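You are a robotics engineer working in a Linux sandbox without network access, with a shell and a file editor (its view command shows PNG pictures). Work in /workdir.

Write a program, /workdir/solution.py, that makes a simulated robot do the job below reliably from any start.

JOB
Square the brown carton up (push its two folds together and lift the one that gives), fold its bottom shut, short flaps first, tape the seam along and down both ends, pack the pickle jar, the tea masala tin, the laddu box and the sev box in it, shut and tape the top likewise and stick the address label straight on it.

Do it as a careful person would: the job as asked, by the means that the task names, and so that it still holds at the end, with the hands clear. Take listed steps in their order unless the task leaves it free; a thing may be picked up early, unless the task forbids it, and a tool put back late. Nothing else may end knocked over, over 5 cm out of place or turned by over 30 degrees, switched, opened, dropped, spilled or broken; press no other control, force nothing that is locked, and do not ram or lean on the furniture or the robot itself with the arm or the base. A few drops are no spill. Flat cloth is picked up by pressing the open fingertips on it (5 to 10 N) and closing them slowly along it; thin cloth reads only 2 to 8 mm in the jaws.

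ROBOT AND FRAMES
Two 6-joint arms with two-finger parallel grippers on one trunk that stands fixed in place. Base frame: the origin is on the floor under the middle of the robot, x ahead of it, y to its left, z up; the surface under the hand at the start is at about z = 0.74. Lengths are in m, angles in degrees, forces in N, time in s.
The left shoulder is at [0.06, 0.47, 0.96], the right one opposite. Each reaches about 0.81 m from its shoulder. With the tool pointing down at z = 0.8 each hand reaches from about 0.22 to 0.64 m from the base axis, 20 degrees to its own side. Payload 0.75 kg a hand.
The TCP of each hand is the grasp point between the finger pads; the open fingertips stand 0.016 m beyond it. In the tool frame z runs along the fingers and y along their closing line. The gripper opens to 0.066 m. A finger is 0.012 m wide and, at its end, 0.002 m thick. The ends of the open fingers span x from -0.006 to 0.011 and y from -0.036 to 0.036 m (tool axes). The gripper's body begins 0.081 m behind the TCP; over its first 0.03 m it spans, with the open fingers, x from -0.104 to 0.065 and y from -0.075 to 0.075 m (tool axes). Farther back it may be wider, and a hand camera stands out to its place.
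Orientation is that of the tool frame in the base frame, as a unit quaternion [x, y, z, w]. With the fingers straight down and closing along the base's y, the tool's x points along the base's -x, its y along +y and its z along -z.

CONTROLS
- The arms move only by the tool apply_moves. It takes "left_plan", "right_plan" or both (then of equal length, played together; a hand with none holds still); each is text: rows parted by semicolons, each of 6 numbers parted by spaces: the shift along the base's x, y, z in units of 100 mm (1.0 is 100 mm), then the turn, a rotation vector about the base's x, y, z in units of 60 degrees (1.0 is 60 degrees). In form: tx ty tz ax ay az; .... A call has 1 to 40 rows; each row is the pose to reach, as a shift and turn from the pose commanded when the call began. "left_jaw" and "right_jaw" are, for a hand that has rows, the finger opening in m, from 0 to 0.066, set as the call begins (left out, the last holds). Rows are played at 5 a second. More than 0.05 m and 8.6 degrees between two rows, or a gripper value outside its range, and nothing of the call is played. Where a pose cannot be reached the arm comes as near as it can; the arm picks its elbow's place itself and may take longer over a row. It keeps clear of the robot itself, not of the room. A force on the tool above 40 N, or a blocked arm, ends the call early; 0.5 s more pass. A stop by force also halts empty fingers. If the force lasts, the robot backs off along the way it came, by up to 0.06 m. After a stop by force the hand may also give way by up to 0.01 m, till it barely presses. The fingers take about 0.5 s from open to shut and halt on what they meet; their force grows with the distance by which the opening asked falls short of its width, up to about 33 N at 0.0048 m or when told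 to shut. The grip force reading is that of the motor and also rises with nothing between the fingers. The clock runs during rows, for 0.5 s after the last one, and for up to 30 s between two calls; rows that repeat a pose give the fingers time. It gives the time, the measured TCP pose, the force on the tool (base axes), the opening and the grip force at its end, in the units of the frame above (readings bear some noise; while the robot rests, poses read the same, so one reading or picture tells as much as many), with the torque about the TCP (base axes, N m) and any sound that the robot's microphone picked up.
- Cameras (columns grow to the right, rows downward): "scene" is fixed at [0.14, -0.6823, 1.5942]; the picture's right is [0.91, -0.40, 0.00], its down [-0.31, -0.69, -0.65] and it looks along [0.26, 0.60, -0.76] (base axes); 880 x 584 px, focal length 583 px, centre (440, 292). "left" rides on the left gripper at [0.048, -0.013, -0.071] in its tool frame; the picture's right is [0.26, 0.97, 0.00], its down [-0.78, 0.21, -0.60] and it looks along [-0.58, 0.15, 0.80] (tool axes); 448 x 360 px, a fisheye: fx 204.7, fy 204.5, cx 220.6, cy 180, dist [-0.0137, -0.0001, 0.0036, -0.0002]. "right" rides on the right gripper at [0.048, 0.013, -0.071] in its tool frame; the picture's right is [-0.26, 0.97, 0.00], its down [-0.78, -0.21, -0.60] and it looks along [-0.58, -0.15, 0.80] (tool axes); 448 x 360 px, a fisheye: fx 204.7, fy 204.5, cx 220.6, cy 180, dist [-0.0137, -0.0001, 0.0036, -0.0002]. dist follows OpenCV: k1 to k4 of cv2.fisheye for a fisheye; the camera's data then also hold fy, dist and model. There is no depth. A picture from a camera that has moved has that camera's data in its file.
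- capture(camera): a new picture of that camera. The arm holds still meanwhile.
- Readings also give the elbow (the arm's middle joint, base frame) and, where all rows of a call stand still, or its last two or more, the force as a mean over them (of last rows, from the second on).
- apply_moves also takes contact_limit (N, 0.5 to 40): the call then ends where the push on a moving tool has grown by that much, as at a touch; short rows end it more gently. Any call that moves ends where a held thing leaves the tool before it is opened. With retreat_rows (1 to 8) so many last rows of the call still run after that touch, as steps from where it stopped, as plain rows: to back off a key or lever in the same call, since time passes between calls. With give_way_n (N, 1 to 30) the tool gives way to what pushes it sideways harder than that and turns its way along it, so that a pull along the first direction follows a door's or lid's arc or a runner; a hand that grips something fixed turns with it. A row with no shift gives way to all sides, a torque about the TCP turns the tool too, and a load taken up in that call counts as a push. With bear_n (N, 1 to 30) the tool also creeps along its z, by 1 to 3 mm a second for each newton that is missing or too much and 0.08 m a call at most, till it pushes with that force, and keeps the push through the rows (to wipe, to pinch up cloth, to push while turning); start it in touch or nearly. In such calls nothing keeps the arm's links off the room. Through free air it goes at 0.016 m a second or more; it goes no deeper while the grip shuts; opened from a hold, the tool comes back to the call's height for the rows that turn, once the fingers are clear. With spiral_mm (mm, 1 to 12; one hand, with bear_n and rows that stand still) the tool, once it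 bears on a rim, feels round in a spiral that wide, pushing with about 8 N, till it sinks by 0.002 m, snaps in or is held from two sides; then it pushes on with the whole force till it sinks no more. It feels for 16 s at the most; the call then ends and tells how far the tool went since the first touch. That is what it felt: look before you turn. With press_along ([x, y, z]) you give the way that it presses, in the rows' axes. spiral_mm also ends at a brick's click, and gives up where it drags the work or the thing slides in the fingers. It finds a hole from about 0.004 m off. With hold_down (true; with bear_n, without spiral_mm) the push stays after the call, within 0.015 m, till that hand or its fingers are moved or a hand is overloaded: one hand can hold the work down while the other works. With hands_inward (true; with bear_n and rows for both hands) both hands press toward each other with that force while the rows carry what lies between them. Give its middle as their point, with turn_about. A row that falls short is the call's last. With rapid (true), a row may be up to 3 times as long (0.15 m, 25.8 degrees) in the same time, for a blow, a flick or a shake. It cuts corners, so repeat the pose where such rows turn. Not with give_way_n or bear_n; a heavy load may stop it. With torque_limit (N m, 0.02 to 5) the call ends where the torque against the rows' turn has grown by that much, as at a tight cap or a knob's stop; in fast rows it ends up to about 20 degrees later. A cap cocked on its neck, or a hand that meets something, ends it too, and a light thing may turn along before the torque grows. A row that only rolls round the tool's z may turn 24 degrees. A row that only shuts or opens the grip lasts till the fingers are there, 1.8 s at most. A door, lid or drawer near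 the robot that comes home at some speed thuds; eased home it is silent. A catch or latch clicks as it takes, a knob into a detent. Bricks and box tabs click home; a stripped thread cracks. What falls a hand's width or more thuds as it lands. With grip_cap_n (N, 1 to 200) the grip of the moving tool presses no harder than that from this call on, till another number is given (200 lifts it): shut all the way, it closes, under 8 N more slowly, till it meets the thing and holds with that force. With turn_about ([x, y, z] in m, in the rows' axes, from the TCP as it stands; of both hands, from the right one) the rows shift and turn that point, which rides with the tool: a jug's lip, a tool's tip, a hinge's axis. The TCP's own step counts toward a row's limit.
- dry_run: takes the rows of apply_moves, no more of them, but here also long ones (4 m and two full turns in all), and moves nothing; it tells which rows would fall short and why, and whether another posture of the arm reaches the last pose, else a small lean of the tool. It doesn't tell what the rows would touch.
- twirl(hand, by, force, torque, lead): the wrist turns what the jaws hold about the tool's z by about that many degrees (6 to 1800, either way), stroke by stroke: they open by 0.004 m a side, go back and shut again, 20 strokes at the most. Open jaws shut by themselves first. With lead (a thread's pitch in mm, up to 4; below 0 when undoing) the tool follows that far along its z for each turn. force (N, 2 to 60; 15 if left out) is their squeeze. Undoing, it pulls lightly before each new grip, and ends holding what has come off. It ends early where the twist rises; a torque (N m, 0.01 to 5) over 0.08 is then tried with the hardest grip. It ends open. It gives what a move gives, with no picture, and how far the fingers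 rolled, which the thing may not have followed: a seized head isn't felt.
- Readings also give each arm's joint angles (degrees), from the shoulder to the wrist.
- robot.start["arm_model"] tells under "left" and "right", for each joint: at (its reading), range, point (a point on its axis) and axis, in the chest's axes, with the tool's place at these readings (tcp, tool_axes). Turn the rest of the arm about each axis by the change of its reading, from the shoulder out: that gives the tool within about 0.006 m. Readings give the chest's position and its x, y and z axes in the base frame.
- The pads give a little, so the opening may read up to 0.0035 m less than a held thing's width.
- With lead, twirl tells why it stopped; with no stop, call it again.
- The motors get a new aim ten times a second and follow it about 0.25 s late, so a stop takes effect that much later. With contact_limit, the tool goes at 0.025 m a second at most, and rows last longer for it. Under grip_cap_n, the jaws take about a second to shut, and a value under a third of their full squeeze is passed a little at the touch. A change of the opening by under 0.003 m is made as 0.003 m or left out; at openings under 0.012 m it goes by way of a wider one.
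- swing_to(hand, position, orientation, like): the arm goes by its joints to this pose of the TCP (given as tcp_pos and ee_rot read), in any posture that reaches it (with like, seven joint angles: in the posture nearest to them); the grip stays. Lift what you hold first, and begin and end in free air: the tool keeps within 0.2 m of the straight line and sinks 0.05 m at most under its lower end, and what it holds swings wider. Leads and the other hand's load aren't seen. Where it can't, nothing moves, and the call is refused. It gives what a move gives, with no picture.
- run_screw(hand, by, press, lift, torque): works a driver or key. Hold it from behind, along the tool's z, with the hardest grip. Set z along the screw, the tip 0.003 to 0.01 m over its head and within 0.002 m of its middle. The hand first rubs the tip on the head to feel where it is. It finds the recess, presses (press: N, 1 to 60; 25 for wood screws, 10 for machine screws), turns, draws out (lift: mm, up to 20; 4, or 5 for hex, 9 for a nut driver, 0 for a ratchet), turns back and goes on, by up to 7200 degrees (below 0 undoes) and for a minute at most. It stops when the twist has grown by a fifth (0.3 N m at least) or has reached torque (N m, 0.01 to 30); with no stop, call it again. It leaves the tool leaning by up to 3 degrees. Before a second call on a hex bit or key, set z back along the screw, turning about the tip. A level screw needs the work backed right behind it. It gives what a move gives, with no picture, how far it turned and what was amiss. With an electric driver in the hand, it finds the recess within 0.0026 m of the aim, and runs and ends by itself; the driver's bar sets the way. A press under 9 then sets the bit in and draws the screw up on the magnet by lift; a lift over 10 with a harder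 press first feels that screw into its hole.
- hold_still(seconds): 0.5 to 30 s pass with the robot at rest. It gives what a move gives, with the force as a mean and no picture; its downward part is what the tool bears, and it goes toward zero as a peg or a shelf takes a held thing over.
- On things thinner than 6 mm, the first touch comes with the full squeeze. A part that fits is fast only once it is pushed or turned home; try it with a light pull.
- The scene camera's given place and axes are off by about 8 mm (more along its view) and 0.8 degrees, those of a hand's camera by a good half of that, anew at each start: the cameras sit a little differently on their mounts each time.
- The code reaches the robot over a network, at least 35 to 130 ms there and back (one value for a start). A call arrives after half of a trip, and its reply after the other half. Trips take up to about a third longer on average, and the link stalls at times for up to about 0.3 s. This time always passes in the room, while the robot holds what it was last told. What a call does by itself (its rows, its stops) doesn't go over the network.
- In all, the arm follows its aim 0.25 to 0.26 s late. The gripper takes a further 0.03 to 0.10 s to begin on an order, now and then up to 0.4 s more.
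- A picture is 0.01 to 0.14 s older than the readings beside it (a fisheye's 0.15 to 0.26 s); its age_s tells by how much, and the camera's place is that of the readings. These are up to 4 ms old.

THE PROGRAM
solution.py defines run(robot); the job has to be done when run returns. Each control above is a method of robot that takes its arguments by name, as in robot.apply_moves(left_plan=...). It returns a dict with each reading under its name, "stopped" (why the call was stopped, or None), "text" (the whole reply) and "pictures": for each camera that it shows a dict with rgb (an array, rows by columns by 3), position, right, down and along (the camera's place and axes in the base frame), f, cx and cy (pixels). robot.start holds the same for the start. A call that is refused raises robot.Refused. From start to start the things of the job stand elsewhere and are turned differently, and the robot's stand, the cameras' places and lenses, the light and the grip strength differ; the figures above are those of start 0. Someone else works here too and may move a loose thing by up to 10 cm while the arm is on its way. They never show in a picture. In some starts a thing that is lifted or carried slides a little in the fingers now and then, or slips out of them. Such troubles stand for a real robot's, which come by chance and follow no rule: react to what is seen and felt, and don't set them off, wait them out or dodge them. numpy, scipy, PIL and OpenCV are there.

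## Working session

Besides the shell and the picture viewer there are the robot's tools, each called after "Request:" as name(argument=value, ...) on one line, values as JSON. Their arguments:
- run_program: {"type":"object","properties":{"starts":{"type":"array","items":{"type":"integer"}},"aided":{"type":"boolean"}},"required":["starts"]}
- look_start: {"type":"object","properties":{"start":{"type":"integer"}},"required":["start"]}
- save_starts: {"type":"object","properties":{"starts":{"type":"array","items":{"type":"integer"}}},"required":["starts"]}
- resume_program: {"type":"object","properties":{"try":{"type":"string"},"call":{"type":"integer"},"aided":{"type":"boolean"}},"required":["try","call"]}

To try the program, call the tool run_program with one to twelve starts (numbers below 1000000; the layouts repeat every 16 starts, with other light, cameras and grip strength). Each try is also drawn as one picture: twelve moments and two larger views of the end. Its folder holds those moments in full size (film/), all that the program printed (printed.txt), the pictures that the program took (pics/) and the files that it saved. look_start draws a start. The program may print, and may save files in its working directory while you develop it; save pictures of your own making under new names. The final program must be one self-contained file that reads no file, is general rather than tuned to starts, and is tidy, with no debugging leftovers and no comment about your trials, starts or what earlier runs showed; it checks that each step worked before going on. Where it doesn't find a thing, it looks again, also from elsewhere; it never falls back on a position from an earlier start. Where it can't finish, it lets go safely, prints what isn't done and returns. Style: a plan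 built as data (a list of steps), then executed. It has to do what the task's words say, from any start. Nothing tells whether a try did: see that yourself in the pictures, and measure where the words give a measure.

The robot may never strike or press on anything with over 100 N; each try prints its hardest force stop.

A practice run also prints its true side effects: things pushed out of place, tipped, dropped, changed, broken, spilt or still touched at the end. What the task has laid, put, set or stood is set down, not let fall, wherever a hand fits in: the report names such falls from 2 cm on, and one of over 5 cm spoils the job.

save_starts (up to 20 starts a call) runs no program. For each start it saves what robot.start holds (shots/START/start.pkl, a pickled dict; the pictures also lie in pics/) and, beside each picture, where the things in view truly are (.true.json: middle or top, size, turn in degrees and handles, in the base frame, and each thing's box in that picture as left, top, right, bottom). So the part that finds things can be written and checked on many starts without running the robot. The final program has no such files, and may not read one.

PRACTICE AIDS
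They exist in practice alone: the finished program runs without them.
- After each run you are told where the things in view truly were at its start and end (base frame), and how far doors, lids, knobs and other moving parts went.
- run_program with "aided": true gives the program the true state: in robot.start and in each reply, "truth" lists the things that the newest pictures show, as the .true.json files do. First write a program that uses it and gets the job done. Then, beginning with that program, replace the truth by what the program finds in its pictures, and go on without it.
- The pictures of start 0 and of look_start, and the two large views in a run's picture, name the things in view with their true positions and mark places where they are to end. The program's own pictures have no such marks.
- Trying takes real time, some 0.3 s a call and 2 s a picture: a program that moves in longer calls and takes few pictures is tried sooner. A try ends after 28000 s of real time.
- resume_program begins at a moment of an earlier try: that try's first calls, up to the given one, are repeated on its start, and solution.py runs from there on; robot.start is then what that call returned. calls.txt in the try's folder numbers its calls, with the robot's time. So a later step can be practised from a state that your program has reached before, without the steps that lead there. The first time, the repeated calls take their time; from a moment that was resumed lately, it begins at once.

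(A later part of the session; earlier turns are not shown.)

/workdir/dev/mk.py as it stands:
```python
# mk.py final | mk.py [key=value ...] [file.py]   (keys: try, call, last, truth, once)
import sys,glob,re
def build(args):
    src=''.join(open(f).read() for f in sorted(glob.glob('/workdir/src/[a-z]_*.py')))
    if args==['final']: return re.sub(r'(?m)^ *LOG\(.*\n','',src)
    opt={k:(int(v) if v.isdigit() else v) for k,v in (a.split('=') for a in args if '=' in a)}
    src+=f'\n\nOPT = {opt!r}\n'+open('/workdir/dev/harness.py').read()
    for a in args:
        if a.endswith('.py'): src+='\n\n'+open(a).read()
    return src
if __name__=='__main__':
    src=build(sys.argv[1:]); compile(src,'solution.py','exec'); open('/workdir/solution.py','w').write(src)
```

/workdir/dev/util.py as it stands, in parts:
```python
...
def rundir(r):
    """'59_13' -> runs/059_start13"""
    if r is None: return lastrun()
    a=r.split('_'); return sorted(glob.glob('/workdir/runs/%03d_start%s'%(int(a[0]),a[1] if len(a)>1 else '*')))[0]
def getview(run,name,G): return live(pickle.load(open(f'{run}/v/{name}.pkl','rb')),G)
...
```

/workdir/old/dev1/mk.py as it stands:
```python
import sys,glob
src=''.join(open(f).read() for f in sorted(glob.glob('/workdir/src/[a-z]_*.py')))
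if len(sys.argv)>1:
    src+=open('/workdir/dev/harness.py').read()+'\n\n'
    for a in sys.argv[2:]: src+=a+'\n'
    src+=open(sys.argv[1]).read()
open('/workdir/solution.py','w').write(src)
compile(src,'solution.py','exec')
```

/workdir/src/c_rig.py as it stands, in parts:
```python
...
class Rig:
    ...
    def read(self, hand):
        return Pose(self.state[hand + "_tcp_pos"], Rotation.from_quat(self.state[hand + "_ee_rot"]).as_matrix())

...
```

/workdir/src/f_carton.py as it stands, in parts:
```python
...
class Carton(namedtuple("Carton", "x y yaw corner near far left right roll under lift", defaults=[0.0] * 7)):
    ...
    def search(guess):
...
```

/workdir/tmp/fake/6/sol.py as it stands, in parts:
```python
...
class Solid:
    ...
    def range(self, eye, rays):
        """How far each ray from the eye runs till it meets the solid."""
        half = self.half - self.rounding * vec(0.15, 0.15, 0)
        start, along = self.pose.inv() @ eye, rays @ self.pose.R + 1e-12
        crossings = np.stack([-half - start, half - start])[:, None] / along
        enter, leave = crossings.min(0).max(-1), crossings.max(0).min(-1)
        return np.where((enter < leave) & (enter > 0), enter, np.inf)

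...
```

```bash
cd /workdir; awk '/== 6 /,/== 8 /' runs/093_start202/log.txt | grep -v -E "vantage" | cut -c1-200 | head -50; cat src/k_flaps.py
```

```text
== 6 fold the bottom's short flaps [116] sim 209 real 381
  choose push_flaps 0.0094 [((0.0107), ((139.1434752904127), 25, 0, 135), ''), ((0.0094), ((-40.856524709587305), 25, 0, 135), '')]
   mv 117 ('l', [2, 0, 4, -1, 1, -1], [1, -6, 1]) ('r', [2, -2, -6, 0, 1, 0], [-6, -2, -2])
  track [119] (356 -130 -31.7 th83.1 n0 f0 l0 r3 R0) q0.62 0.7s true (351 -132 -35.2 th83.0 n0 f0 l0 r-0 R0)
   mv 120 ('l', [13, -2, 40, -4, -3, 0], [4, 0, 23]) ('r', [-6, 15, 42, 4, -2, 0], [-6, 0, 37])
   mv 122 ('l', [-3, 4, -4, 1, 1, 0], [0, -1, -1]) ('r', [0, -1, 5, 0, -1, 0], [-3, 0, -2])
   mv 123 ('l', [5, 0, 0, 1, 0, 1], [0, -1, -1]) ('r', [-1, 1, 4, -1, 0, 0], [2, 2, 1])
  track [125] (364 -133 -33.1 th85.9 n0 f-3 l78 r69 R0) q0.57 7.8s true (357 -135 -35.4 th86.4 n-2 f-5 l38 r41 R0)
== 7 fold the bottom's long flaps [125] sim 234 real 426
  choose cover_short_flaps 0.0008 [((0.0178), (-68, 1, -0.088, 0.022), ''), ((0.0008), (24, 15, 1, -0.01), '<4 L0@2 ball38 far flap>')]
   mv 126 ('l', [0, -1, -1, 1, -1, 0], [0, 1, 1]) ('r', [0, 1, -6, -1, 1, 0], [-3, -2, -1])
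  track [128] (363 -130 -32.6 th85.9 n0 f-3 l78 r69 R0) q0.35 1.1s true (357 -135 -35.4 th86.4 n-2 f-5 l38 r41 R0)
   mv 129 ('l', [0, -1, 3, -1, 0, 0], [-1, 4, 0])
   mv 130 ('l', [1, -1, 0, 0, 0, 0], [-1, 4, 2])
  [131] stopped: stopped in row 8 (right hand): the force on the tool passed its limit at 46 N (the readings are from after the stop); the commanded pose is now the measured one
!! [131] attempt 0 Failure('a move was stopped in row 8 (right hand): the force on the tool passed its limit at 46 N (the readings are from after the stop)') [('fold_long_flaps', 1989), ('cover_short_
  (again)
   mv 133 ('l', [0, 0, 0, 0, 0, 0], [0, 0, 0]) ('r', [0, 0, 0, 0, 0, 0], [0, 0, 1])
   mv 134 ('l', [-2, 2, 6, 0, 0, 0], [1, -3, -1])
   mv 135 ('l', [0, 0, 1, 0, 0, 0], [2, -4, 0]) ('r', [1, 2, 1, 0, 0, 0], [0, 0, -2])
   mv 136 ('l', [-4, -1, 2, 0, 0, 1], [0, 0, -1])
   mv 137 ('r', [-1, 1, 3, 0, 1, 0], [2, 1, 1])
   mv 138 ('l', [4, -2, -4, 0, 0, 0], [-3, 5, -2]) ('r', [1, -3, -3, 0, 0, 0], [-1, 0, -1])
  track [140] (364 -136 -30.7 th83.4 n-3 f-3 l81 r45 R0) q0.56 4.1s true (357 -138 -32.3 th83.8 n-1 f-3 l38 r41 R0)
  choose push_flaps 0.0113 [((0.0113), ((142.72015256429987), 25, 0, 135), ''), ((0.0121), ((-37.27984743570014), 25, 0, 45), '')]
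   mv 141 ('l', [0, 2, -17, 1, 1, 0], [1, -2, 0]) ('r', [0, -1, -6, -1, 0, 0], [-6, -2, -2])
  track [143] (361 -137 -29.2 th83.4 n-3 f-3 l81 r45 R0) q0.52 0.5s true (357 -138 -32.2 th83.8 n-1 f-3 l38 r41 R0)
   mv 144 ('l', [7, 0, 18, -2, -1, 0], [6, -9, 4]) ('r', [-4, 5, 5, 1, 0, 0], [0, 3, 4])
   mv 146 ('l', [-1, 0, 9, -1, 0, 0], [0, 1, -2]) ('r', [1, 2, 0, 0, 0, 0], [-5, -3, -2])
   mv 147 ('l', [2, 1, 4, 1, -1, 1], [1, 0, -1]) ('r', [-2, -1, 6, 0, -1, 1], [2, 2, 1])
  track [149] (366 -136 -32.6 th87.2 n-3 f-3 l60 r75 R0) q0.63 3.4s true (360 -139 -33.7 th87.3 n-1 f-5 l61 r74 R0)
  choose cover_short_flaps 0.0004 [((0.0178), (-68, 1, -0.088, 0.022), ''), ((0.0004), (24, 10, 1, -0.02), '<4 L0@2 ball38 far flap>')]
   mv 150 ('l', [1, 2, 1, 0, -1, 0], [-1, -1, 1]) ('r', [2, 1, -3, -1, 1, 0], [-3, -2, -2])
  track [152] (364 -134 -33.0 th87.2 n-3 f-3 l60 r75 R0) q0.51 0.4s true (360 -139 -33.7 th87.3 n-1 f-5 l61 r74 R0)
   mv 153 ('l', [0, -1, 2, 0, 0, 0], [-2, 3, 1])
   mv 154 ('l', [0, 0, 0, 0, 0, 0], [-2, 3, 1])
   mv 155 ('r', [-5, 2, 5, 1, 0, 0], [-2, 3, 5])
   mv 156 ('l', [-2, -2, 2, -1, 0, -1], [0, 3, 3])
   mv 157 ('r', [-2, 1, 4, 0, -1, 0], [0, 0, -2])
  choose push_long_flap right 0.0195 (0.035, (-122.58503112189649), 5, 15, 180) 
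   mv 158 ('r', [0, 2, 0, -1, 1, 0], [1, 1, 0])
   mv 159 ('r', [2, -3, 7, 1, -1, 0], [2, 1, 13])
   mv 160 ('l', [-1, -1, 1, 0, 0, 0], [1, -5, 0])
   mv 161 ('l', [-1, 1, 2, 0, 0, 0], [0, -3, -1])
  choose push_long_flap left 0.0069 (-0.06, (57.41496887810352), 5, 45, 180) 
   mv 162 ('l', [2, -1, 7, -1, 1, 0], [-1, 2, -2])
   mv 163 ('l', [3, -2, 2, 0, -1, 0], [4, -2, 10])
   mv 165 ('l', [-3, -1, -11, 1, 0, 0], [2, -4, 0]) ('r', [1, -2, 0, 0, -1, 0], [0, 0, -2])
   mv 166 ('l', [3, -1, -1, 2, 0, 1], [-4, 6, -2]) ('r', [0, -1, -1, 0, 0, 0], [3, 2, 1])
  track [168] (375 -134 -30.8 th91.2 n51 f66 l87 r90 R0) q0.52 3.6s true (370 -133 -31.3 th90.0 n52 f51 l87 r87 R0)


# ---------------------------------------------------------------- folding the flaps

# Where a fingertip goes: the flap's angle, the distance from its hinge and the height over the middle of its board.
RAISE = ((0, 0.055, 0.006), (8, 0.055, 0.006))
FOLD_SHORT = RAISE + ((35, 0.055, 0.006), (60, 0.048, 0.006), (90, 0.035, 0.006), (110, 0.034, 0.004), (126, 0.034, 0.001))
FOLD_OVER_GOODS = FOLD_SHORT[:5] + ((95, 0.034, 0.004), (100, 0.034, 0.001))
FOLD_LONG = RAISE + ((40, 0.055, 0.006), (65, 0.05, 0.006), (90, 0.04, 0.004), (90, 0.04, 0.001))
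SPREAD = ((0, 0.052, -0.006), (-30, 0.05, -0.006), (-60, 0.048, -0.006), (-90, 0.045, -0.006))
# A flap that gives more readily than the opposite one is pushed near its hinge, or the carton would slide away under it.
SPREAD_FURTHER = tuple((angle, radius - 0.022, height) for angle, radius, height in SPREAD)
# The angle to which a flap springs back after each of these.
REST = {RAISE: -9.0, FOLD_SHORT: 73.0, FOLD_OVER_GOODS: 57.0, SPREAD: -45.0}


def stroke(carton, wall, stops, along, *form):
    """A hand's way through stops, from just behind the flap as it stands."""
    angle = getattr(carton, wall)
    if stops == SPREAD:
        stops = ((max(angle, 0) + 14, 0.088, -0.006), (max(angle, 0) + 12, 0.06, -0.006)) + (SPREAD_FURTHER if angle < -15 else stops)
    else:
        c, s = cos_sin(min(angle, REST[SPREAD] if stops == RAISE else 0))
        stops = ((0, FLAP * c + 0.02, 0.024 - FLAP * s), (0, 0.05 * c, 0.024 - FLAP * s)) + stops
    R = attitude(*form)
    return [tips_at(carton.flap(wall, angle) @ vec(along, height, radius), R).ahead(0.004) for angle, radius, height in stops]


def flaps_seen(job, angles, *others):
    """The carton after its flaps were bent to rest at these angles. Flaps that were bent thrice over are taken to lie so."""
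    job.look(job.carton.but(**angles), *others)
    if job.attempt > 1:
        job.note_carton(job.carton.but(**angles))
    return job.carton


def push_flaps(job, walls, stops, leans, seconds, back, right_jaws=0.0):
    """Both hands push opposite flaps through their stops, hold them there and go back through some of the stops.

    Open jaws keep both fingertips on their flap, so that the carton can't turn away."""
    keep_post(job)
    carton = job.carton
    walls, stops, jaws = (dict(zip(HANDS, pair)) for pair in (walls, stops, (0.0, right_jaws)))

    def legs(hand, *form):
        way = stroke(carton, walls[hand], stops[hand], 0.0, *form)
        return [Leg(way[:1], jaws[hand]), Leg(way, jaws[hand], PANELS, [wall + " flap" for wall in walls.values()])]
    forms = job.choose_pair({hand: attitudes(carton.panel(walls[hand]).R[:, 1], leans, *([0], (0, 180)) if jaws[hand] else ())
                             for hand in HANDS}, legs, lambda azimuth, lean, *_: 1e-4 * (max(leans) - lean))
    ways = {hand: legs(hand, *forms[hand])[1].poses for hand in HANDS}
    job.travel(**{hand: ways[hand][0] for hand in HANDS}, jaws=jaws, rest=2)
    job.mind_carton()
    job.move(**{hand: ways[hand][1:] for hand in HANDS}, speed=0.06, free=False)
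    job.wait(seconds)
    job.move(**{hand: [way[i] for i in back] + [way[back[-1]].ahead(-0.05)] for hand, way in ways.items()}, speed=0.1)
    return flaps_seen(job, {walls[hand]: REST[stops[hand]] for hand in HANDS}, carton)


def fold_short_flaps(job):
    left = FOLD_OVER_GOODS if job.carton.under else FOLD_SHORT
    carton = push_flaps(job, ("left", "right"), (left, FOLD_SHORT), (-5, 5, 15, 25), 6, (6, 5))
    if min(carton.left, carton.right) < 48:
        raise Failure("the short flaps don't stay folded")


def spread_flaps(job, *walls):
    carton = push_flaps(job, walls, (SPREAD, SPREAD), (-10, 0, 10, 20, 30), 2, (4, 3), 0.066)
    if max(getattr(carton, wall) for wall in walls) > -30:
        raise Failure("the flaps don't stay spread")


def raise_flaps(job, *walls):
    carton = push_flaps(job, walls, (RAISE, RAISE), (-15, -5, 5, 15, 25), 2, (2,))
    if min(getattr(carton, wall) for wall in walls) < -28:
        raise Failure("the flaps don't stay up")


def wedge(carton, tilt, sway, flip, across):
    """The way of the open right hand that holds both short flaps down, one by a tip and one by a flank."""
    R = turn(X, sway) @ turn(Y, tilt)
    return [carton.top @ tool(vec(x, across, z) + R @ vec(0.034, 0, 0.016), R @ -Z, R @ X * flip)
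            for x, z in ((-0.062, 0.085), (-0.062, 0.04), (-0.049, -0.007))]


def push_long_flap(job, hand, wall, alongs):
    """Pushes a long flap shut and keeps the finger on it. Returns the way back."""
    def legs(hand, *option):
        return [Leg(stroke(job.carton, wall, FOLD_LONG, *option), 0.0, PANELS, [wall + " flap"])]
    options = [(along, *form) for along in alongs for form in attitudes(job.carton.panel(wall).R[:, 1], (5, 15, 25, 35))]
    way = legs(hand, *job.choose(hand, options, legs, lambda along, *form: 0.15 * abs(along - alongs[0])))[0].poses
    job.travel(**{hand: way[0]}, jaws={hand: 0.0}, rest=1)
    job.move(**{hand: way[1:]}, speed=0.06, rest=1, free=False)
    job.note_carton(job.carton.but(**{wall: 90.0}))
    return way[6:2:-1] + [way[3].ahead(-0.03)]


def cover_short_flaps(job):
    """With the short flaps held down, brings the far flap over them. Returns the way of the left hand, which still holds it."""
    if min(job.carton.left, job.carton.right) < 48:
        fold_short_flaps(job)
    carton = job.carton
    arc = [carton.toward(carton.but(far=46.0), share) for share in np.linspace(0, 1, 5)]

    def legs(hand, *option):
        if hand == "right":
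            return [Leg(wedge(carton, *option), 0.066, ignore=("left flap", "right flap"))]
        return [Leg([pinch(step, "far", *option, away=away)], width, ignore=FLAPS[1:])
                for step, away, width in ((arc[0], 1, 0.03), (arc[0], 0, 0.03), (arc[-1], 0, 0.004))]
    job.solids["far flap"] = [step.solids()[PANELS.index("far flap")] for step in arc]
    options = job.choose_pair({"left": product((-75, -68), (1, -1), [-0.088], [0.022]),
                               "right": product((24, 28), range(-30, 31, 5), (1, -1), (-0.03, -0.02, -0.01, 0))}, legs)
    job.note_carton(carton)
    grips = [pinch(step, "far", *options["left"]) for step in arc]
    holding = wedge(carton, *options["right"])
    job.travel(left=grips[0].ahead(-0.045), right=holding[0], jaws={"left": 0.03, "right": 0.066}, rest=2)
    job.mind_carton()
    job.move(left=grips[0], speed=0.05, rest=1)
    job.move(jaws={"left": 0.0}, rest=4, free=False)
    if job.width("left") < 0.0012:
        raise Failure("the far flap was missed")
    job.move(right=holding[1:], speed=0.06, rest=1, free=False)
    job.move(left=grips[1:], spin=20, rest=1, free=False)
    job.move(right=holding[1::-1], speed=0.08)
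    job.note_carton(arc[-1].but(left=88.0, right=88.0))
    return grips


def fold_long_flaps(job):
    """Brings both long flaps over the short ones and creases them shut."""
    keep_post(job)
    upright = max(job.carton.near, job.carton.far) < 30
    if upright and job.attempt == 2:
        raise_flaps(job, "far", "near")
    grips = cover_short_flaps(job) if upright else None
    right = push_long_flap(job, "right", "near", (0.035, 0.02, 0.0, -0.02))
    if grips:
        job.move(left=grips[2], jaws={"left": 0.03}, rest=1)
        job.move(left=grips[2].ahead(-0.085))
        job.note_carton(job.carton.but(far=25.0))
    left = push_long_flap(job, "left", "far", (-0.03, -0.015, -0.045, -0.06))
    job.wait(6)
    job.move(left=left, right=right, speed=0.08)
    carton = flaps_seen(job, dict(near=52.0, far=50.0, left=87.0, right=87.0))
    if min(carton.near, carton.far) < 35:
        raise Failure("the long flaps don't stay folded")
```

```bash
cd /workdir; for s in 202 208 213; do echo "--- $s"; awk '/== 26 /,/== 28 /' runs/093_start$s/log.txt | grep -v -E "vantage|  mv " | cut -c1-170 | head -40; done
```

```text
--- 202
== 26 stick the label on [425] sim 1025 real 2118
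  label [-0.0259 -0.0632 -0.2371] 0.31
  find [428] address label [ 422. -547.] -16.1 q0.87 0.6s err [10.  3.] 1.9
  choose take_label right 0.014 (<<run_path>.Pose object at 0x7fed22d2d7f0>, (7.17679842271203e-05), -40, 38, True) 
  find [430] address label [ 424. -547.] -17.0 q0.85 0.2s err [12.  3.] 1.0
  choose lay_label right 0.0173 (<<run_path>.Pose object at 0x7fed22d2edb0>, (7.17679842271203e-05)) 
  choose lay_label left 0.0199 ((54.92302328304035), 10, 20, 240) 
  track [447] (363 -128 -34.6 th90.0 n90 f90 l90 r90 R0) q0.62 0.4s true (357 -129 -36.9 th90.7 n90 f90 l90 r90 R0)
  label [-0.0458 -0.0562 -9.3471] 0.39
!! [447] attempt 0 Failure("the label isn't on the carton") [('stick_label', 2527)]
  (again)
  track [455] (363 -128 -34.8 th90.0 n90 f90 l90 r90 R0) q0.59 0.6s true (357 -129 -36.9 th90.7 n90 f90 l90 r90 R0)
  label [ 0.0028  0.0188 -1.4307] 0.91
  label [ 0.0028  0.0188 -1.4307] 0.91
== 27 press the label down [455] sim 1098 real 2248
  label [ 0.0028  0.0188 -1.4307] 0.91
  choose smooth_label right 0.018 ((-36.186205562478165), 0, 0, 0) 
  track [462] (363 -128 -34.5 th90.0 n90 f90 l90 r90 R0) q0.61 0.5s true (357 -129 -36.9 th90.7 n90 f90 l90 r90 R0)
  label [ 0.0037  0.0184 -1.7395] 0.88
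== 28 take the hands away [462] sim 1119 real 2276
--- 208
== 26 stick the label on [407] sim 959 real 2055
  label [-0.0844 -0.0615 -0.2028] 0.26
  find [410] address label [ 424. -502.] -4.0 q0.84 0.4s err [-3. -3.] 1.0
  choose take_label right 0.0147 (<<run_path>.Pose object at 0x7f426d3dd010>, (0.00037248646505339683), -40, 30, True) 
  find [412] address label [ 427. -499.] -4.5 q0.77 0.1s err [-0. -0.] 0.5
  choose lay_label right 0.0172 (<<run_path>.Pose object at 0x7f426d414590>, (0.00037248646505339683)) 
  choose lay_label left 0.0196 ((51.81799315239266), 10, 40, 240) 
  track [428] (403 -166 -37.9 th90.0 n90 f90 l90 r90 R0) q0.64 0.8s true (405 -163 -39.7 th90.1 n90 f90 l90 r90 R0)
  label [ -0.0796  -0.0344 -29.3707] 0.12
!! [428] attempt 0 Failure("the label isn't on the carton") [('stick_label', 2527)]
  (again)
  track [436] (403 -166 -38.2 th90.0 n90 f90 l90 r90 R0) q0.64 0.6s true (405 -163 -39.7 th90.1 n90 f90 l90 r90 R0)
  label [ 0.0014 -0.0227 -0.4927] 0.9
  label [ 0.0014 -0.0227 -0.4927] 0.9
== 27 press the label down [436] sim 1031 real 2180
  label [ 0.0014 -0.0227 -0.4927] 0.9
  choose smooth_label right 0.0181 ((-38.651600028895864), 0, 0, 0) 
  track [443] (403 -166 -38.5 th90.0 n90 f90 l90 r90 R0) q0.66 0.6s true (405 -163 -39.7 th90.1 n90 f90 l90 r90 R0)
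  label [ 0.0018 -0.0224 -0.1228] 0.94
== 28 take the hands away [443] sim 1052 real 2209
--- 213
== 26 stick the label on [433] sim 1053 real 2193
  label [ 0.0916  0.1122 31.7174] 0.12
  find [436] address label [ 383. -462.] 6.5 q0.86 0.3s err [-0. -4.] 0.5
  choose take_label right 0.005 (<<run_path>.Pose object at 0x7fedecb0ac30>, (0.00027185124594285986), 50, 38, True) 
  find [438] address label [ 384. -460.] 5.3 q0.74 0.1s err [ 1. -2.] -0.7
  [442] stopped: stopped in row 6 (right hand): the held thing left the tool; the commanded pose is now the measured one
!! [442] attempt 0 Slipped('a move was stopped in row 6 (right hand): the held thing left the tool') [('stick_label', 2523), ('take_label', 2466), ('_spied', 2844), ('mov
  (again)
  track [450] (394 -94 -33.8 th90.0 n90 f90 l90 r90 R0) q0.66 0.6s true (390 -91 -34.2 th90.7 n90 f90 l90 r90 R0)
  label [  0.1302   0.103  -19.4779] 0.12
  find [453] address label [ 363. -466.] 8.5 q0.67 0.4s err [-1. -3.] 0.5
  find [455] address label [ 363. -466.] 8.5 q0.59 0.4s err [-1. -3.] 0.5
  choose take_label right -0.0049 (<<run_path>.Pose object at 0x7fedecb8e690>, (0.0002782501488442536), 55, 38, True) <-0 L0@0 ball23 trunk>
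  find [457] address label [ 361. -464.] 8.9 q0.41 0.1s err [-3. -1.] 0.9
!! [457] attempt 1 Failure("the address label isn't where it was") [('stick_label', 2523), ('take_label', 2461), ('confirm', 1306)]
  (again)
  track [465] (394 -95 -33.7 th90.0 n90 f90 l90 r90 R0) q0.66 0.5s true (390 -91 -34.2 th90.7 n90 f90 l90 r90 R0)
  label [ 0.1085  0.1094 23.7923] 0.1
  find [468] address label [ 363. -465.] 8.5 q0.66 0.4s err [-1. -2.] 0.5
  choose take_label right -0.005 (<<run_path>.Pose object at 0x7fedecb8df10>, (0.0002803718076057893), 60, 38, True) <-0 L1@1 ball18 near>
  find [470] address label [ 361. -464.] 8.9 q0.45 0.2s err [-3. -1.] 0.9
  choose lay_label right -0.0037 (<<run_path>.Pose object at 0x7fedecf14b30>, (0.0002803718076057893)) <-0 L0@1 ball22 near>
  choose lay_label left 0.004 ((56.28916771103944), 40, 20, 240) <5 L0 joints [ 46.  60.  34.  40.  60. -40.]..[ 46.  62.  37.  42.  63. -36.]>
  track [487] (394 -94 -33.6 th90.0 n90 f90 l90 r90 R0) q0.66 0.5s true (391 -90 -33.9 th90.7 n90 f90 l90 r90 R0)
  label [-0.0006  0.0157 -0.8174] 0.91
== 27 press the label down [487] sim 1184 real 2398
  label [-0.0006  0.0157 -0.8174] 0.91
  choose smooth_label right 0.018 ((-34.40800379475216), 0, 0, 0) 
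  track [494] (395 -94 -33.7 th90.0 n90 f90 l90 r90 R0) q0.63 0.5s true (391 -90 -33.8 th90.7 n90 f90 l90 r90 R0)
  label [-0.0012  0.0148 -0.7169] 0.94
== 28 take the hands away [494] sim 1205 real 2417
```

```bash
cd /workdir; cat > /tmp/t2.py << 'EOF'
import re,glob
for d in sorted(glob.glob('/workdir/runs/08[58]_*')+glob.glob('/workdir/runs/093_*')):
    try: T=open(d+'/log.txt').read()
    except: continue
    for st in (6,22):
        m=re.search(r'== %d .*?\n(.*?)\n== '%st,T,re.S)
        if not m: continue
        L=m[1].split('\n')
        tr=[l for l in L if l.startswith('  track')]
        mv=[l for l in L if l.startswith('   mv')]
        if len(tr)<2: continue
        i=L.index(tr[0]); push=L[i+1] if L[i+1].startswith('   mv') else L[i+2]
        e=re.findall(r'\(([-\d. ]+) th([\d.]+).*?l(-?\d+) r(-?\d+)',tr[0]); f=re.findall(r'\(([-\d. ]+) th([\d.]+).*?l(-?\d+) r(-?\d+)',tr[-1])
        print(d[-11:].replace('start',''),st,[(x[0],x[1]) for x in e],re.sub(r', (-?\d+), (-?\d+), (-?\d+)\], \[','][',push[10:]).replace(' ',''),[x[1:] for x in f])
EOF
python3 /tmp/t2.py | grep " 6 " | tr -d "'" | cut -c1-200
```

```text
085_33 6 [(361 -132 -34.2, 90.5), (357 -136 -35.6, 89.6)] (l,[3,0,7][5,-9,8])(r,[-5,4,5][0,3,4]) [(89.0, 75, 75), (88.2, 77, 75)]
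085_38 6 [(398 -149 -37.4, 90.8), (394 -137 -37.1, 91.8)] (l,[4,-2,20][6,-9,6])(r,[-5,3,4][-1,2,8]) [(90.1, 54, 75), (90.6, 60, 75)]
085_40 6 [(361 -135 -37.5, 91.5), (362 -128 -35.5, 90.9)] (l,[2,0,7][3,-4,6])(r,[-3,2,6][-1,2,5]) [(90.2, 75, 75), (88.6, 78, 75)]
085_43 6 [(357 -130 -32.4, 90.3), (364 -122 -33.5, 88.5)] (l,[4,1,9][3,-5,5])(r,[-5,5,5][0,1,5]) [(87.6, 78, 72), (87.6, 78, 72)]
085_44 6 [(365 -132 -34.9, 91.3), (369 -133 -35.8, 90.5)] (l,[3,-1,8][3,-6,9])(r,[-4,4,4][0,2,6]) [(87.7, 75, 75), (87.7, 78, 75)]
085_45 6 [(366 -130 -32.7, 88.3), (358 -130 -32.9, 89.5)] (l,[3,0,7][3,-8,9])(r,[-4,3,6][1,4,6]) [(89.7, 75, 75), (87.6, 78, 74)]
085_47 6 [(371 -133 -30.6, 88.0), (370 -132 -33.7, 87.8)] (l,[2,1,12][3,-8,4])(r,[-4,3,5][-1,3,7]) [(87.6, 69, 81), (87.5, 73, 75)]
085_49 6 [(369 -137 -33.1, 86.2), (365 -142 -35.1, 85.9)] (l,[13,-1,46][8,-3,20])(r,[-5,14,42][-7,0,36]) [(86.6, 69, 81), (85.5, 36, 42)]
085_52 6 [(370 -135 -35.8, 87.0), (372 -134 -36.3, 87.5)] (l,[3,0,10][3,-6,5])(r,[-4,4,5][0,2,7]) [(88.7, 69, 81), (88.1, 77, 74)]
085_61 6 [(366 -132 -34.2, 91.9), (356 -132 -34.8, 91.2)] (l,[3,-1,9][4,-9,9])(r,[-4,4,6][1,2,5]) [(90.4, 72, 78), (88.9, 78, 78)]
088_64 6 [(381 -151 -41.9, 86.1), (380 -149 -42.8, 86.7)] (l,[6,-2,36][2,-4,8])(r,[-3,6,14][1,0,5]) [(87.6, 66, 78), (87.4, 43, 77)]
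088_67 6 [(361 -129 -34.6, 90.0), (354 -129 -35.6, 89.8)] l,[1,-2,6][3,-6,7])(r,[-3,2,4][0,3,5]) [(88.6, 75, 72), (88.1, 78, 75)]
088_68 6 [(361 -126 -34.0, 90.1), (367 -133 -34.1, 89.8)] (l,[3,2,7][4,-5,8])(r,[-6,4,6][0,2,7]) [(91.1, 72, 72), (88.9, 78, 75)]
088_71 6 [(368 -134 -34.9, 90.6), (361 -132 -35.2, 90.4)] (l,[5,-2,7][3,-6,11])(r,[-3,3,4][0,2,6]) [(89.7, 72, 75), (88.4, 78, 77)]
088_73 6 [(364 -136 -33.7, 89.6), (357 -133 -33.7, 89.1)] (l,[6,-1,15][4,-6,6])(r,[-4,4,5][0,3,4]) [(89.1, 72, 72), (88.0, 73, 72)]
088_75 6 [(355 -130 -33.0, 87.4), (366 -124 -33.1, 86.6)] (l,[4,1,8][3,-5,6])(r,[-5,3,5][-1,2,5]) [(89.6, 72, 72), (87.9, 77, 73)]
088_76 6 [(365 -135 -33.9, 86.5), (364 -135 -34.9, 87.0)] (l,[3,0,9][3,-7,8])(r,[-2,2,5][0,2,6]) [(89.5, 75, 75), (87.4, 77, 74)]
088_78 6 [(391 -151 -40.0, 87.5), (382 -153 -41.0, 88.6)] (l,[3,0,14][5,-10,4])(r,[-4,4,8][-2,2,12]) [(87.1, 66, 78), (87.3, 71, 78)]
088_82 6 [(367 -139 -33.1, 91.2), (366 -138 -35.0, 91.3)] (l,[3,-1,10][5,-10,7])(r,[-4,2,3][0,2,5]) [(88.6, 72, 72), (87.7, 78, 75)]
088_85 6 [(362 -133 -34.1, 94.3), (360 -129 -34.5, 93.6)] (l,[2,1,7][3,-6,5])(r,[-4,3,4][-1,3,5]) [(90.9, 78, 75), (89.4, 78, 74)]
088_86 6 [(395 -137 -40.4, 89.0), (390 -125 -38.8, 90.0)] l,[4,-2,13][4,-8,4])(r,[-4,3,6][1,2,5]) [(87.6, 63, 75), (87.3, 68, 74)]
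93_202 6 [(356 -130 -31.7, 83.1), (351 -132 -35.2, 83.0)] (l,[13,-2,40][4,0,23])(r,[-6,15,42][-6,0,37]) [(85.9, 78, 69), (86.4, 38, 41)]
93_205 6 [(366 -129 -36.7, 89.4), (362 -129 -36.1, 89.9)] (l,[2,1,9][3,-7,8])(r,[-4,3,8][1,3,5]) [(89.7, 75, 72), (87.7, 78, 72)]
93_207 6 [(370 -136 -35.8, 92.2), (368 -130 -35.5, 92.0)] (l,[4,-1,9][3,-8,8])(r,[-4,3,5][-1,3,5]) [(91.9, 75, 75), (88.8, 78, 75)]
93_208 6 [(384 -146 -37.5, 92.7), (388 -140 -37.8, 91.7)] (l,[2,-1,15][4,-9,5])(r,[-6,4,3][-1,2,4]) [(87.3, 72, 72), (87.4, 74, 72)]
93_209 6 [(371 -134 -33.7, 88.8), (367 -138 -34.7, 88.4)] (l,[4,0,12][4,-7,6])(r,[-3,3,4][0,2,6]) [(89.2, 72, 72), (87.5, 78, 74)]
93_211 6 [(361 -133 -32.4, 87.9), (352 -131 -32.9, 88.3)] (l,[5,-1,11][5,-8,11])(r,[-5,2,2][0,3,4]) [(88.6, 78, 75), (87.5, 78, 74)]
93_212 6 [(366 -135 -34.3, 84.3), (362 -136 -34.6, 86.5)] (l,[4,3,9][4,-6,8])(r,[-3,4,6][-2,1,8]) [(89.0, 72, 72), (87.5, 78, 74)]
93_213 6 [(360 -133 -33.3, 90.2), (357 -127 -33.8, 88.7)] (l,[5,1,13][2,-5,6])(r,[-2,2,3][-1,1,9]) [(88.1, 72, 75), (87.3, 74, 75)]
93_214 6 [(389 -148 -39.4, 93.6), (389 -138 -36.5, 91.7)] (l,[5,1,8][5,-6,4])(r,[-3,2,4][1,2,5]) [(90.4, 69, 78), (89.0, 72, 78)]
93_217 6 [(364 -135 -33.6, 88.2), (356 -130 -35.1, 88.2)] (l,[5,-1,14][3,-7,6])(r,[-1,2,3][2,3,6]) [(87.6, 72, 75), (87.7, 74, 75)]
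93_219 6 [(362 -128 -35.1, 86.4), (373 -124 -35.0, 86.4)] (l,[5,0,12][3,-5,5])(r,[-4,4,6][0,2,5]) [(87.0, 69, 72), (87.4, 72, 73)]
093_74 6 [(359 -128 -32.5, 87.8), (353 -134 -33.7, 87.9)] (l,[8,0,16][4,-5,6])(r,[-4,2,5][0,2,6]) [(87.8, 72, 75), (87.6, 73, 76)]
```

```bash
cd /workdir; cat > /tmp/t.py << 'EOF'
from off import *
ims=[]
for run,n in (('93_202','0118_left'),('93_202','0119_right'),('93_202','0124_left'),('93_202','0125_right'),('93_202','0446_left'),('93_202','0447_right'),('93_208','0427_left'),('93_208','0428_right')):
    d=rundir(run)
    try: v=getview(d,n,G)
    except Exception as e: print(e); continue
    im=v.rgb.copy(); h=v.hidden>0; im[h]=(im[h]*0.7+np.array([60,0,60])).astype(np.uint8)
    ims.append(im)
while len(ims)%4: ims.append(ims[0]*0)
from PIL import Image
Image.fromarray(np.vstack([np.hstack(ims[i:i+4]) for i in range(0,len(ims),4)])).save('/tmp/a.png')
EOF
cd dev; PYTHONPATH=/workdir/dev:$PYTHONPATH python3 /tmp/t.py
```

```text
(no output)
```

View /tmp/a.png

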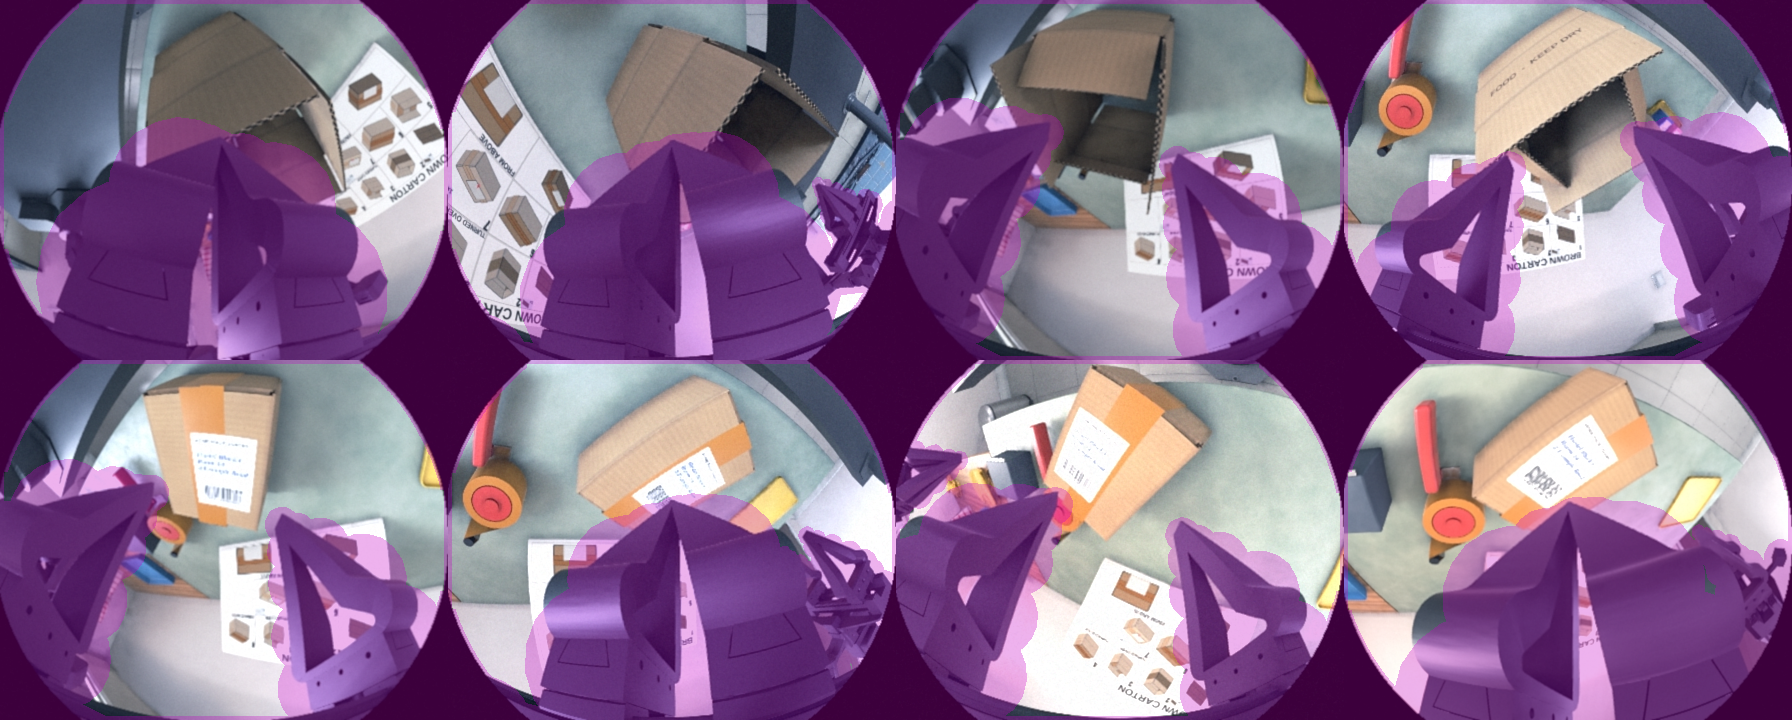

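```bash
cd /workdir; sed -n 1,135p src/j_carry.py; grep -E "^==|track" runs/093_start202/log.txt | sed -n 1,28p | cut -c1-150; python3 /tmp/t2.py | grep " 22 " | tr -d "'" | sed 's/.*\] (*l,/l,/' | cut -c1-100
```

```text
# ---------------------------------------------------------------- carrying and turning the carton

# How far the carton may be shoved, and how far it turns on the way.
SHOVES = ([(distance, 0) for distance in (0.02, 0.035, 0.05, 0.065, 0.08, 0.11)]
          + [(distance, side * 200 * distance) for distance in (0.05, 0.08, 0.11, 0.14, 0.17) for side in (-1, 1)])


def pinch(carton, wall, slant, flip, along, depth=0.016, away=0.0):
    """The tool's pose with its pads on a flap, the hand slanting along the hinge. An away of 1 draws it off the flap."""
    return carton.flap(wall) @ tool(vec(along, 0, FLAP - depth), turn(Y, slant) @ -Z, Y * flip).ahead(-away * (0.024 + 1.3 * depth))


def lifted(start, end, lift):
    return [start.toward(end, share).but(lift=lift * min(1, 8 * share, 8 * (1 - share))) for share in np.linspace(0, 1, 17)]


def free_spot(job, carton, xs, ys):
    """The carton at that one of the places where it has room, the first of each being the handiest."""
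    return max((carton.but(x=x, y=y) for x, y in product(xs, ys)),
               key=lambda c: min(job.carton_room(c), 0.02) - 0.2 * np.hypot(c.x - xs[0], c.y - ys[0]))


def lying_spot(job, carton):
    return free_spot(job, carton.but(yaw=-90.0), (0.435, 0.45), (0.0, 0.02, -0.02, 0.04, -0.04))


def gape(job):
    """How wide the jaws come at a flap: wider on every other attempt, in case it stands otherwise than it seems to."""
    return 0.032 + 0.022 * (job.attempt % 2)


def carrying(job, end):
    """The room that the hands have to carry the carton by its short flaps, their grips and the carton's way."""
    start = job.carton
    way = [start.toward(start.but(left=0.0, right=0.0), share) for share in (0, 0.33, 0.67)]
    way += lifted(start.but(left=0.0, right=0.0), end.but(left=0.0, right=0.0), 0.015)

    def legs(hand, *option):
        poses = [pinch(carton, hand, *option) for carton in way[:1] + way[3::2]]
        return [Leg([pinch(start, hand, *option, 1), poses[0]], gape(job), [hand + " flap"]), Leg(poses, 0.0, ignore=PANELS)]
    options = product(range(-60, 61, 10), (1, -1), (-0.03, -0.015, 0, 0.015, 0.03), (0.016, 0.007)[:1 + bool(start.roll)])
    return *job.best_pair(options, legs, lambda slant, flip, along, depth: 0.1 * abs(along) + 0.3 * (0.016 - depth)), way


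def carry(job, end):
    """Takes the carton by its two short flaps and sets it down elsewhere."""
    start = job.carton
    room, grips, way = carrying(job, end)
    if room < CRAMPED:
        raise Failure("the hands have no room to carry the carton")

    def hands(carton, away=0.0):
        return {hand: pinch(carton, hand, *grips[hand], away) for hand in HANDS}
    job.travel(**hands(start, 1), jaws=dict.fromkeys(HANDS, gape(job)), rest=2)
    job.mind_carton()
    job.move(**hands(start, 0.8), speed=0.06, rest=1)
    job.move(**hands(start), speed=0.05, rest=1)
    job.move(jaws=dict.fromkeys(HANDS, 0.0), rest=4, free=False)
    if min(map(job.width, HANDS)) < 0.0012:
        raise Failure("a short flap was missed")
    job.guesses.append(way[-1])
    job.move(**{hand: [hands(carton)[hand] for carton in way] for hand in HANDS}, speed=0.08, spin=25, rest=1, free=False)
    job.note_carton(way[-1])
    job.move(jaws=dict.fromkeys(HANDS, 0.03), rest=3)
    job.back_off(*HANDS)
    job.post, carton = way[-1], job.look(way[-1], start)
    if carton.roll != end.roll or carton.pose.gap(way[-1].pose)[0] > 0.025 or abs(carton.yaw - end.yaw) > 10:
        raise Failure("the carton isn't where it was to be set")


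def stand_up(job):
    """Stands the carton, working end up, clear of the goods and yet with all of it in the left arm's reach."""
    y = np.clip(min(job.places[name].p[1] for name in GOODS) - 0.225, -0.03, 0.01)
    x = min(0.375, 0.39 + 1.7 * y)
    end = free_spot(job, job.carton.but(roll=0.0, yaw=-90.0), (x, x - 0.015, x + 0.015), (y, y - 0.02, y + 0.02))
    if job.carton.roll and carrying(job, end)[0] < 0.003:
        carry(job, lying_spot(job, job.carton))
    carry(job, end)


def hug(carton, hand, splay, slant, flip, gap):
    """The tool's pose with open jaws astride a near upright edge, the edge of one pad on the end wall."""
    near = -X * SIDE[hand]
    c, s = cos_sin(splay)
    along = -(Y * s + near * c) * cos_sin(slant)[0] - Z * cos_sin(slant)[1]
    pose = tool(near * 0.041 + Y * (BOARD / 2 + gap) + Z * 0.008, along, (near * s - Y * c) * flip)
    return carton.panel(hand) @ pose @ Pose((0.006 * np.sign(pose.R[1, 0]), 0.033 * flip, -0.016))


def hugging(job):
    """The room that the hands have to take the carton between them and lay it down, their grips and the carton's way."""
    start = job.carton
    way = lifted(start, lying_spot(job, start.but(roll=-90.0)), 0.008)

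    def legs(hand, *option):
        return [Leg([hug(start, hand, *option, 0.008).ahead(-0.04), hug(start, hand, *option, 0)], 0.066, PANELS),
                Leg([hug(carton, hand, *option, -0.016) for carton in way[::2]], 0.066, ignore=PANELS)]
    return *job.best_pair(product((45, 50, 55), range(20, 51, 5), (1, -1)), legs,
                          lambda splay, slant, flip: 1e-4 * (abs(splay - 55) + abs(slant - 35))), way


def shoved(carton, wall, distance, yaw):
    """The carton's way as it is pushed away from one of its walls, along an arc."""
    way = [carton]
    for _ in range(4):
        x, y, _ = way[-1].pose.p - distance / 4 * way[-1].but(yaw=way[-1].yaw + yaw / 8).panel(wall).R[:, 1]
        way.append(carton.but(x=x, y=y, yaw=way[-1].yaw + yaw / 4))
    return way


def shoving(job, wall, way):
    """The room, the hand and its legs for pushing the standing carton along a way with open jaws.

    They push on that wall, or, if the carton stands open on its bottom, on the inside of the opposite one."""
    start = way[0]
    out = start.panel(wall).R[:, 1]
    spots = [start.panel(wall) @ vec(0, 0.007, min(0.02, TABLE + 0.083 - start.pose.p[2]))]
    if start.under and max(start[4:8]) < 20:
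        spots.append(start.panel(WALLS[WALLS.index(wall) ^ 1]) @ vec(0, -0.007, 0.032))

    def legs(hand, spot, *form):
        first = tips_at(spot, attitude(*form))
        return [Leg([first.shifted(0.02 * out)], 0.066),
                Leg([carton.pose @ start.pose.inv() @ first for carton in way], 0.066, ignore=PANELS + GOODS * bool(start.under))]
    options = [(spot, *form) for spot in spots for form in attitudes(out, (25, 35, 45), (-25, 0, 25), (0, 180))]
    best = [(*job.ranked(hand, options, legs, lambda spot, azimuth, lean, sway, roll: 2e-4 * abs(sway))[0], hand) for hand in HANDS]
    room, option, hand = max(best, key=lambda choice: choice[0])
    return room, hand, legs(hand, *option)


def shove(job, way, hand, legs):
    job.park(other(hand))
    job.travel(**{hand: legs[0].poses[0]}, jaws={hand: 0.066}, rest=1)
== 0 find the flat carton [0] sim 0 real 0
== 1 find the other things [28] sim 47 real 84
== 2 square the carton up [36] sim 59 real 108
  track [39] (416 -136 -70.3 th2.0 n0 f0 l0 r0 R90) q0.65 0.3s true (412 -139 -71.9 th2.0 n0 f0 l0 r-0 R90)
  track [80] (396 -72 -69.8 th89.0 n0 f0 l0 r0 R90) q0.68 1.4s true (392 -73 -71.1 th88.0 n0 f0 l0 r0 R90)
== 3 stand it bottom up [80] sim 130 real 211
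  track [83] (396 -69 -68.7 th89.0 n0 f0 l0 r0 R90) q0.47 0.7s true (392 -72 -71.1 th88.0 n0 f0 l0 r0 R90)
  track [92] (437 -9 -90.5 th86.1 n0 f0 l0 r0 R90) q0.67 1.8s true (435 -10 -91.6 th86.5 n0 f0 l0 r1 R90)
  track [95] (439 -8 -90.5 th86.1 n0 f0 l0 r0 R90) q0.50 0.3s true (435 -10 -91.6 th86.5 n0 f0 l0 r1 R90)
  track [104] (371 -14 -88.7 th85.9 n0 f0 l0 r0 R0) q0.58 6.3s true (368 -14 -90.4 th87.6 n0 f0 l0 r0 R0)
== 4 clear the place for taping the bottom [104] sim 179 real 317
== 5 bring the carton to the tape gun for its bottom [104] sim 179 real 327
  track [107] (371 -13 -88.1 th85.9 n0 f0 l0 r0 R0) q0.47 0.3s true (368 -14 -90.4 th87.6 n0 f0 l0 r0 R0)
  track [116] (356 -132 -33.9 th83.1 n0 f0 l0 r3 R0) q0.58 6.9s true (351 -132 -35.2 th83.0 n0 f0 l0 r-0 R0)
== 6 fold the bottom's short flaps [116] sim 209 real 381
  track [119] (356 -130 -31.7 th83.1 n0 f0 l0 r3 R0) q0.62 0.7s true (351 -132 -35.2 th83.0 n0 f0 l0 r-0 R0)
  track [125] (364 -133 -33.1 th85.9 n0 f-3 l78 r69 R0) q0.57 7.8s true (357 -135 -35.4 th86.4 n-2 f-5 l38 r41 R0)
== 7 fold the bottom's long flaps [125] sim 234 real 426
  track [128] (363 -130 -32.6 th85.9 n0 f-3 l78 r69 R0) q0.35 1.1s true (357 -135 -35.4 th86.4 n-2 f-5 l38 r41 R0)
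  track [140] (364 -136 -30.7 th83.4 n-3 f-3 l81 r45 R0) q0.56 4.1s true (357 -138 -32.3 th83.8 n-1 f-3 l38 r41 R0)
  track [143] (361 -137 -29.2 th83.4 n-3 f-3 l81 r45 R0) q0.52 0.5s true (357 -138 -32.2 th83.8 n-1 f-3 l38 r41 R0)
  track [149] (366 -136 -32.6 th87.2 n-3 f-3 l60 r75 R0) q0.63 3.4s true (360 -139 -33.7 th87.3 n-1 f-5 l61 r74 R0)
  track [152] (364 -134 -33.0 th87.2 n-3 f-3 l60 r75 R0) q0.51 0.4s true (360 -139 -33.7 th87.3 n-1 f-5 l61 r74 R0)
  track [168] (375 -134 -30.8 th91.2 n51 f66 l87 r90 R0) q0.52 3.6s true (370 -133 -31.3 th90.0 n52 f51 l87 r87 R0)
== 8 tape the bottom [168] sim 356 real 597
  track [204] (376 -133 -27.7 th90.0 n90 f90 l90 r90 R0) q0.56 3.6s true (371 -132 -27.7 th88.7 n90 f90 l90 r90 R0)
== 9 tip the carton over [208] sim 465 real 774
  track [215] (392 -92 -37.7 th90.0 n90 f90 l90 r90 R0) q0.57 2.9s true (388 -91 -38.8 th88.7 n90 f90 l90 r90 R0)
l,[3,1,14][3,-4,6])(r,[-7,1,3][-6,-1,4]) [(93.1, 54, 72), (91.1, 53, 74)]
l,[1,-1,8][3,-4,6])(r,[-5,3,5][-8,0,5]) [(89.1, 54, 75), (89.8, 54, 74)]
l,[4,0,7][3,-4,5])(r,[-3,3,6][-3,2,6]) [(91.5, 57, 75), (90.5, 58, 74)]
l,[4,-1,6][2,-5,7])(r,[-6,4,4][-8,-1,3]) [(92.5, 57, 75), (91.1, 59, 73)]
l,[3,0,6][2,-4,6])(r,[-3,6,6][-6,0,4]) [(90.1, 57, 72), (89.3, 59, 73)]
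l,[4,-1,10][4,-4,6])(r,[-4,4,6][-5,0,4]) [(92.1, 54, 75), (90.8, 58, 74)]
l,[3,0,8][3,-5,6])(r,[-3,4,5][-9,-1,7]) [(90.9, 57, 75), (90.6, 59, 74)]
l,[2,-1,10][4,-5,6])(r,[-5,5,4][-11,-2,10]) [(92.2, 57, 72), (90.1, 59, 74)]
l,[1,-2,7][4,-3,6])(r,[-2,5,6][-7,-2,6]) [(89.0, 54, 81), (87.7, 59, 75)]
l,[3,-1,7][3,-4,7])(r,[-4,5,6][-8,-2,6]) [(90.5, 57, 75), (89.1, 59, 74)]
l,[4,-1,10][3,-3,6])(r,[-3,5,8][-6,-1,5]) [(91.1, 54, 78), (90.2, 58, 74)]
l,[4,-2,8][3,-4,6])(r,[-5,2,7][-10,-4,11]) [(90.8, 54, 84), (90.1, 59, 74)]
l,[3,-2,12][3,-4,7])(r,[-4,4,3][-6,-1,5]) [(91.5, 54, 75), (90.1, 57, 74)]
l,[4,-1,5][3,-5,6])(r,[-4,5,6][-5,-1,4]) [(90.5, 57, 72), (89.7, 59, 71)]
l,[3,-1,9][2,-3,5])(r,[-5,3,5][-7,-3,6]) [(91.0, 57, 75), (88.9, 58, 74)]
l,[2,0,9][3,-5,6])(r,[-4,6,10][-14,-3,13]) [(89.1, 54, 81), (90.1, 59, 74)]
l,[2,-2,8][1,0,10])(r,[-5,4,6][-7,0,4]) [(89.3, 57, 72), (88.5, 59, 71)]
l,[4,0,4][4,-3,13])(r,[-3,5,6][-9,-1,7]) [(90.5, 54, 75), (90.1, 59, 74)]
l,[3,-1,4][3,-5,8])(r,[-5,6,6][-5,0,4]) [(93.1, 57, 72), (91.3, 59, 70)]
l,[3,-1,7][3,-5,7])(r,[-4,3,7][-5,1,5]) [(90.4, 54, 75), (89.4, 59, 73)]
l,[3,-1,8][2,-2,8])(r,[-3,3,5][-10,-2,7]) [(90.9, 54, 75), (89.0, 59, 74)]
l,[2,1,7][4,-4,5])(r,[-3,2,6][-6,-1,5]) [(90.1, 57, 75), (90.1, 60, 73)]
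l,[4,0,8][4,-4,5])(r,[-4,5,6][-2,1,5]) [(90.8, 57, 75), (90.5, 59, 74)]
l,[2,-1,7][2,-2,7])(r,[-3,4,6][-3,0,4]) [(92.6, 57, 78), (90.3, 59, 76)]
l,[2,-3,14][2,-3,6])(r,[-6,2,4][-4,0,4]) [(91.9, 51, 81), (90.7, 55, 77)]
l,[2,-2,6][2,-4,12])(r,[-5,3,5][-6,0,4]) [(92.8, 60, 75), (90.8, 60, 76)]
l,[2,-1,6][3,-5,6])(r,[-4,4,6][-5,0,4]) [(91.3, 54, 75), (90.4, 58, 74)]
l,[3,-1,7][3,-5,7])(r,[-2,4,4][-10,-1,5]) [(90.4, 57, 75), (90.1, 59, 74)]
l,[3,-1,7][3,-4,7])(r,[-3,4,3][-6,-1,4]) [(90.4, 57, 75), (90.0, 59, 74)]
l,[4,0,5][3,-4,9])(r,[-5,5,4][-5,2,5]) [(91.7, 57, 75), (91.1, 59, 74)]
```

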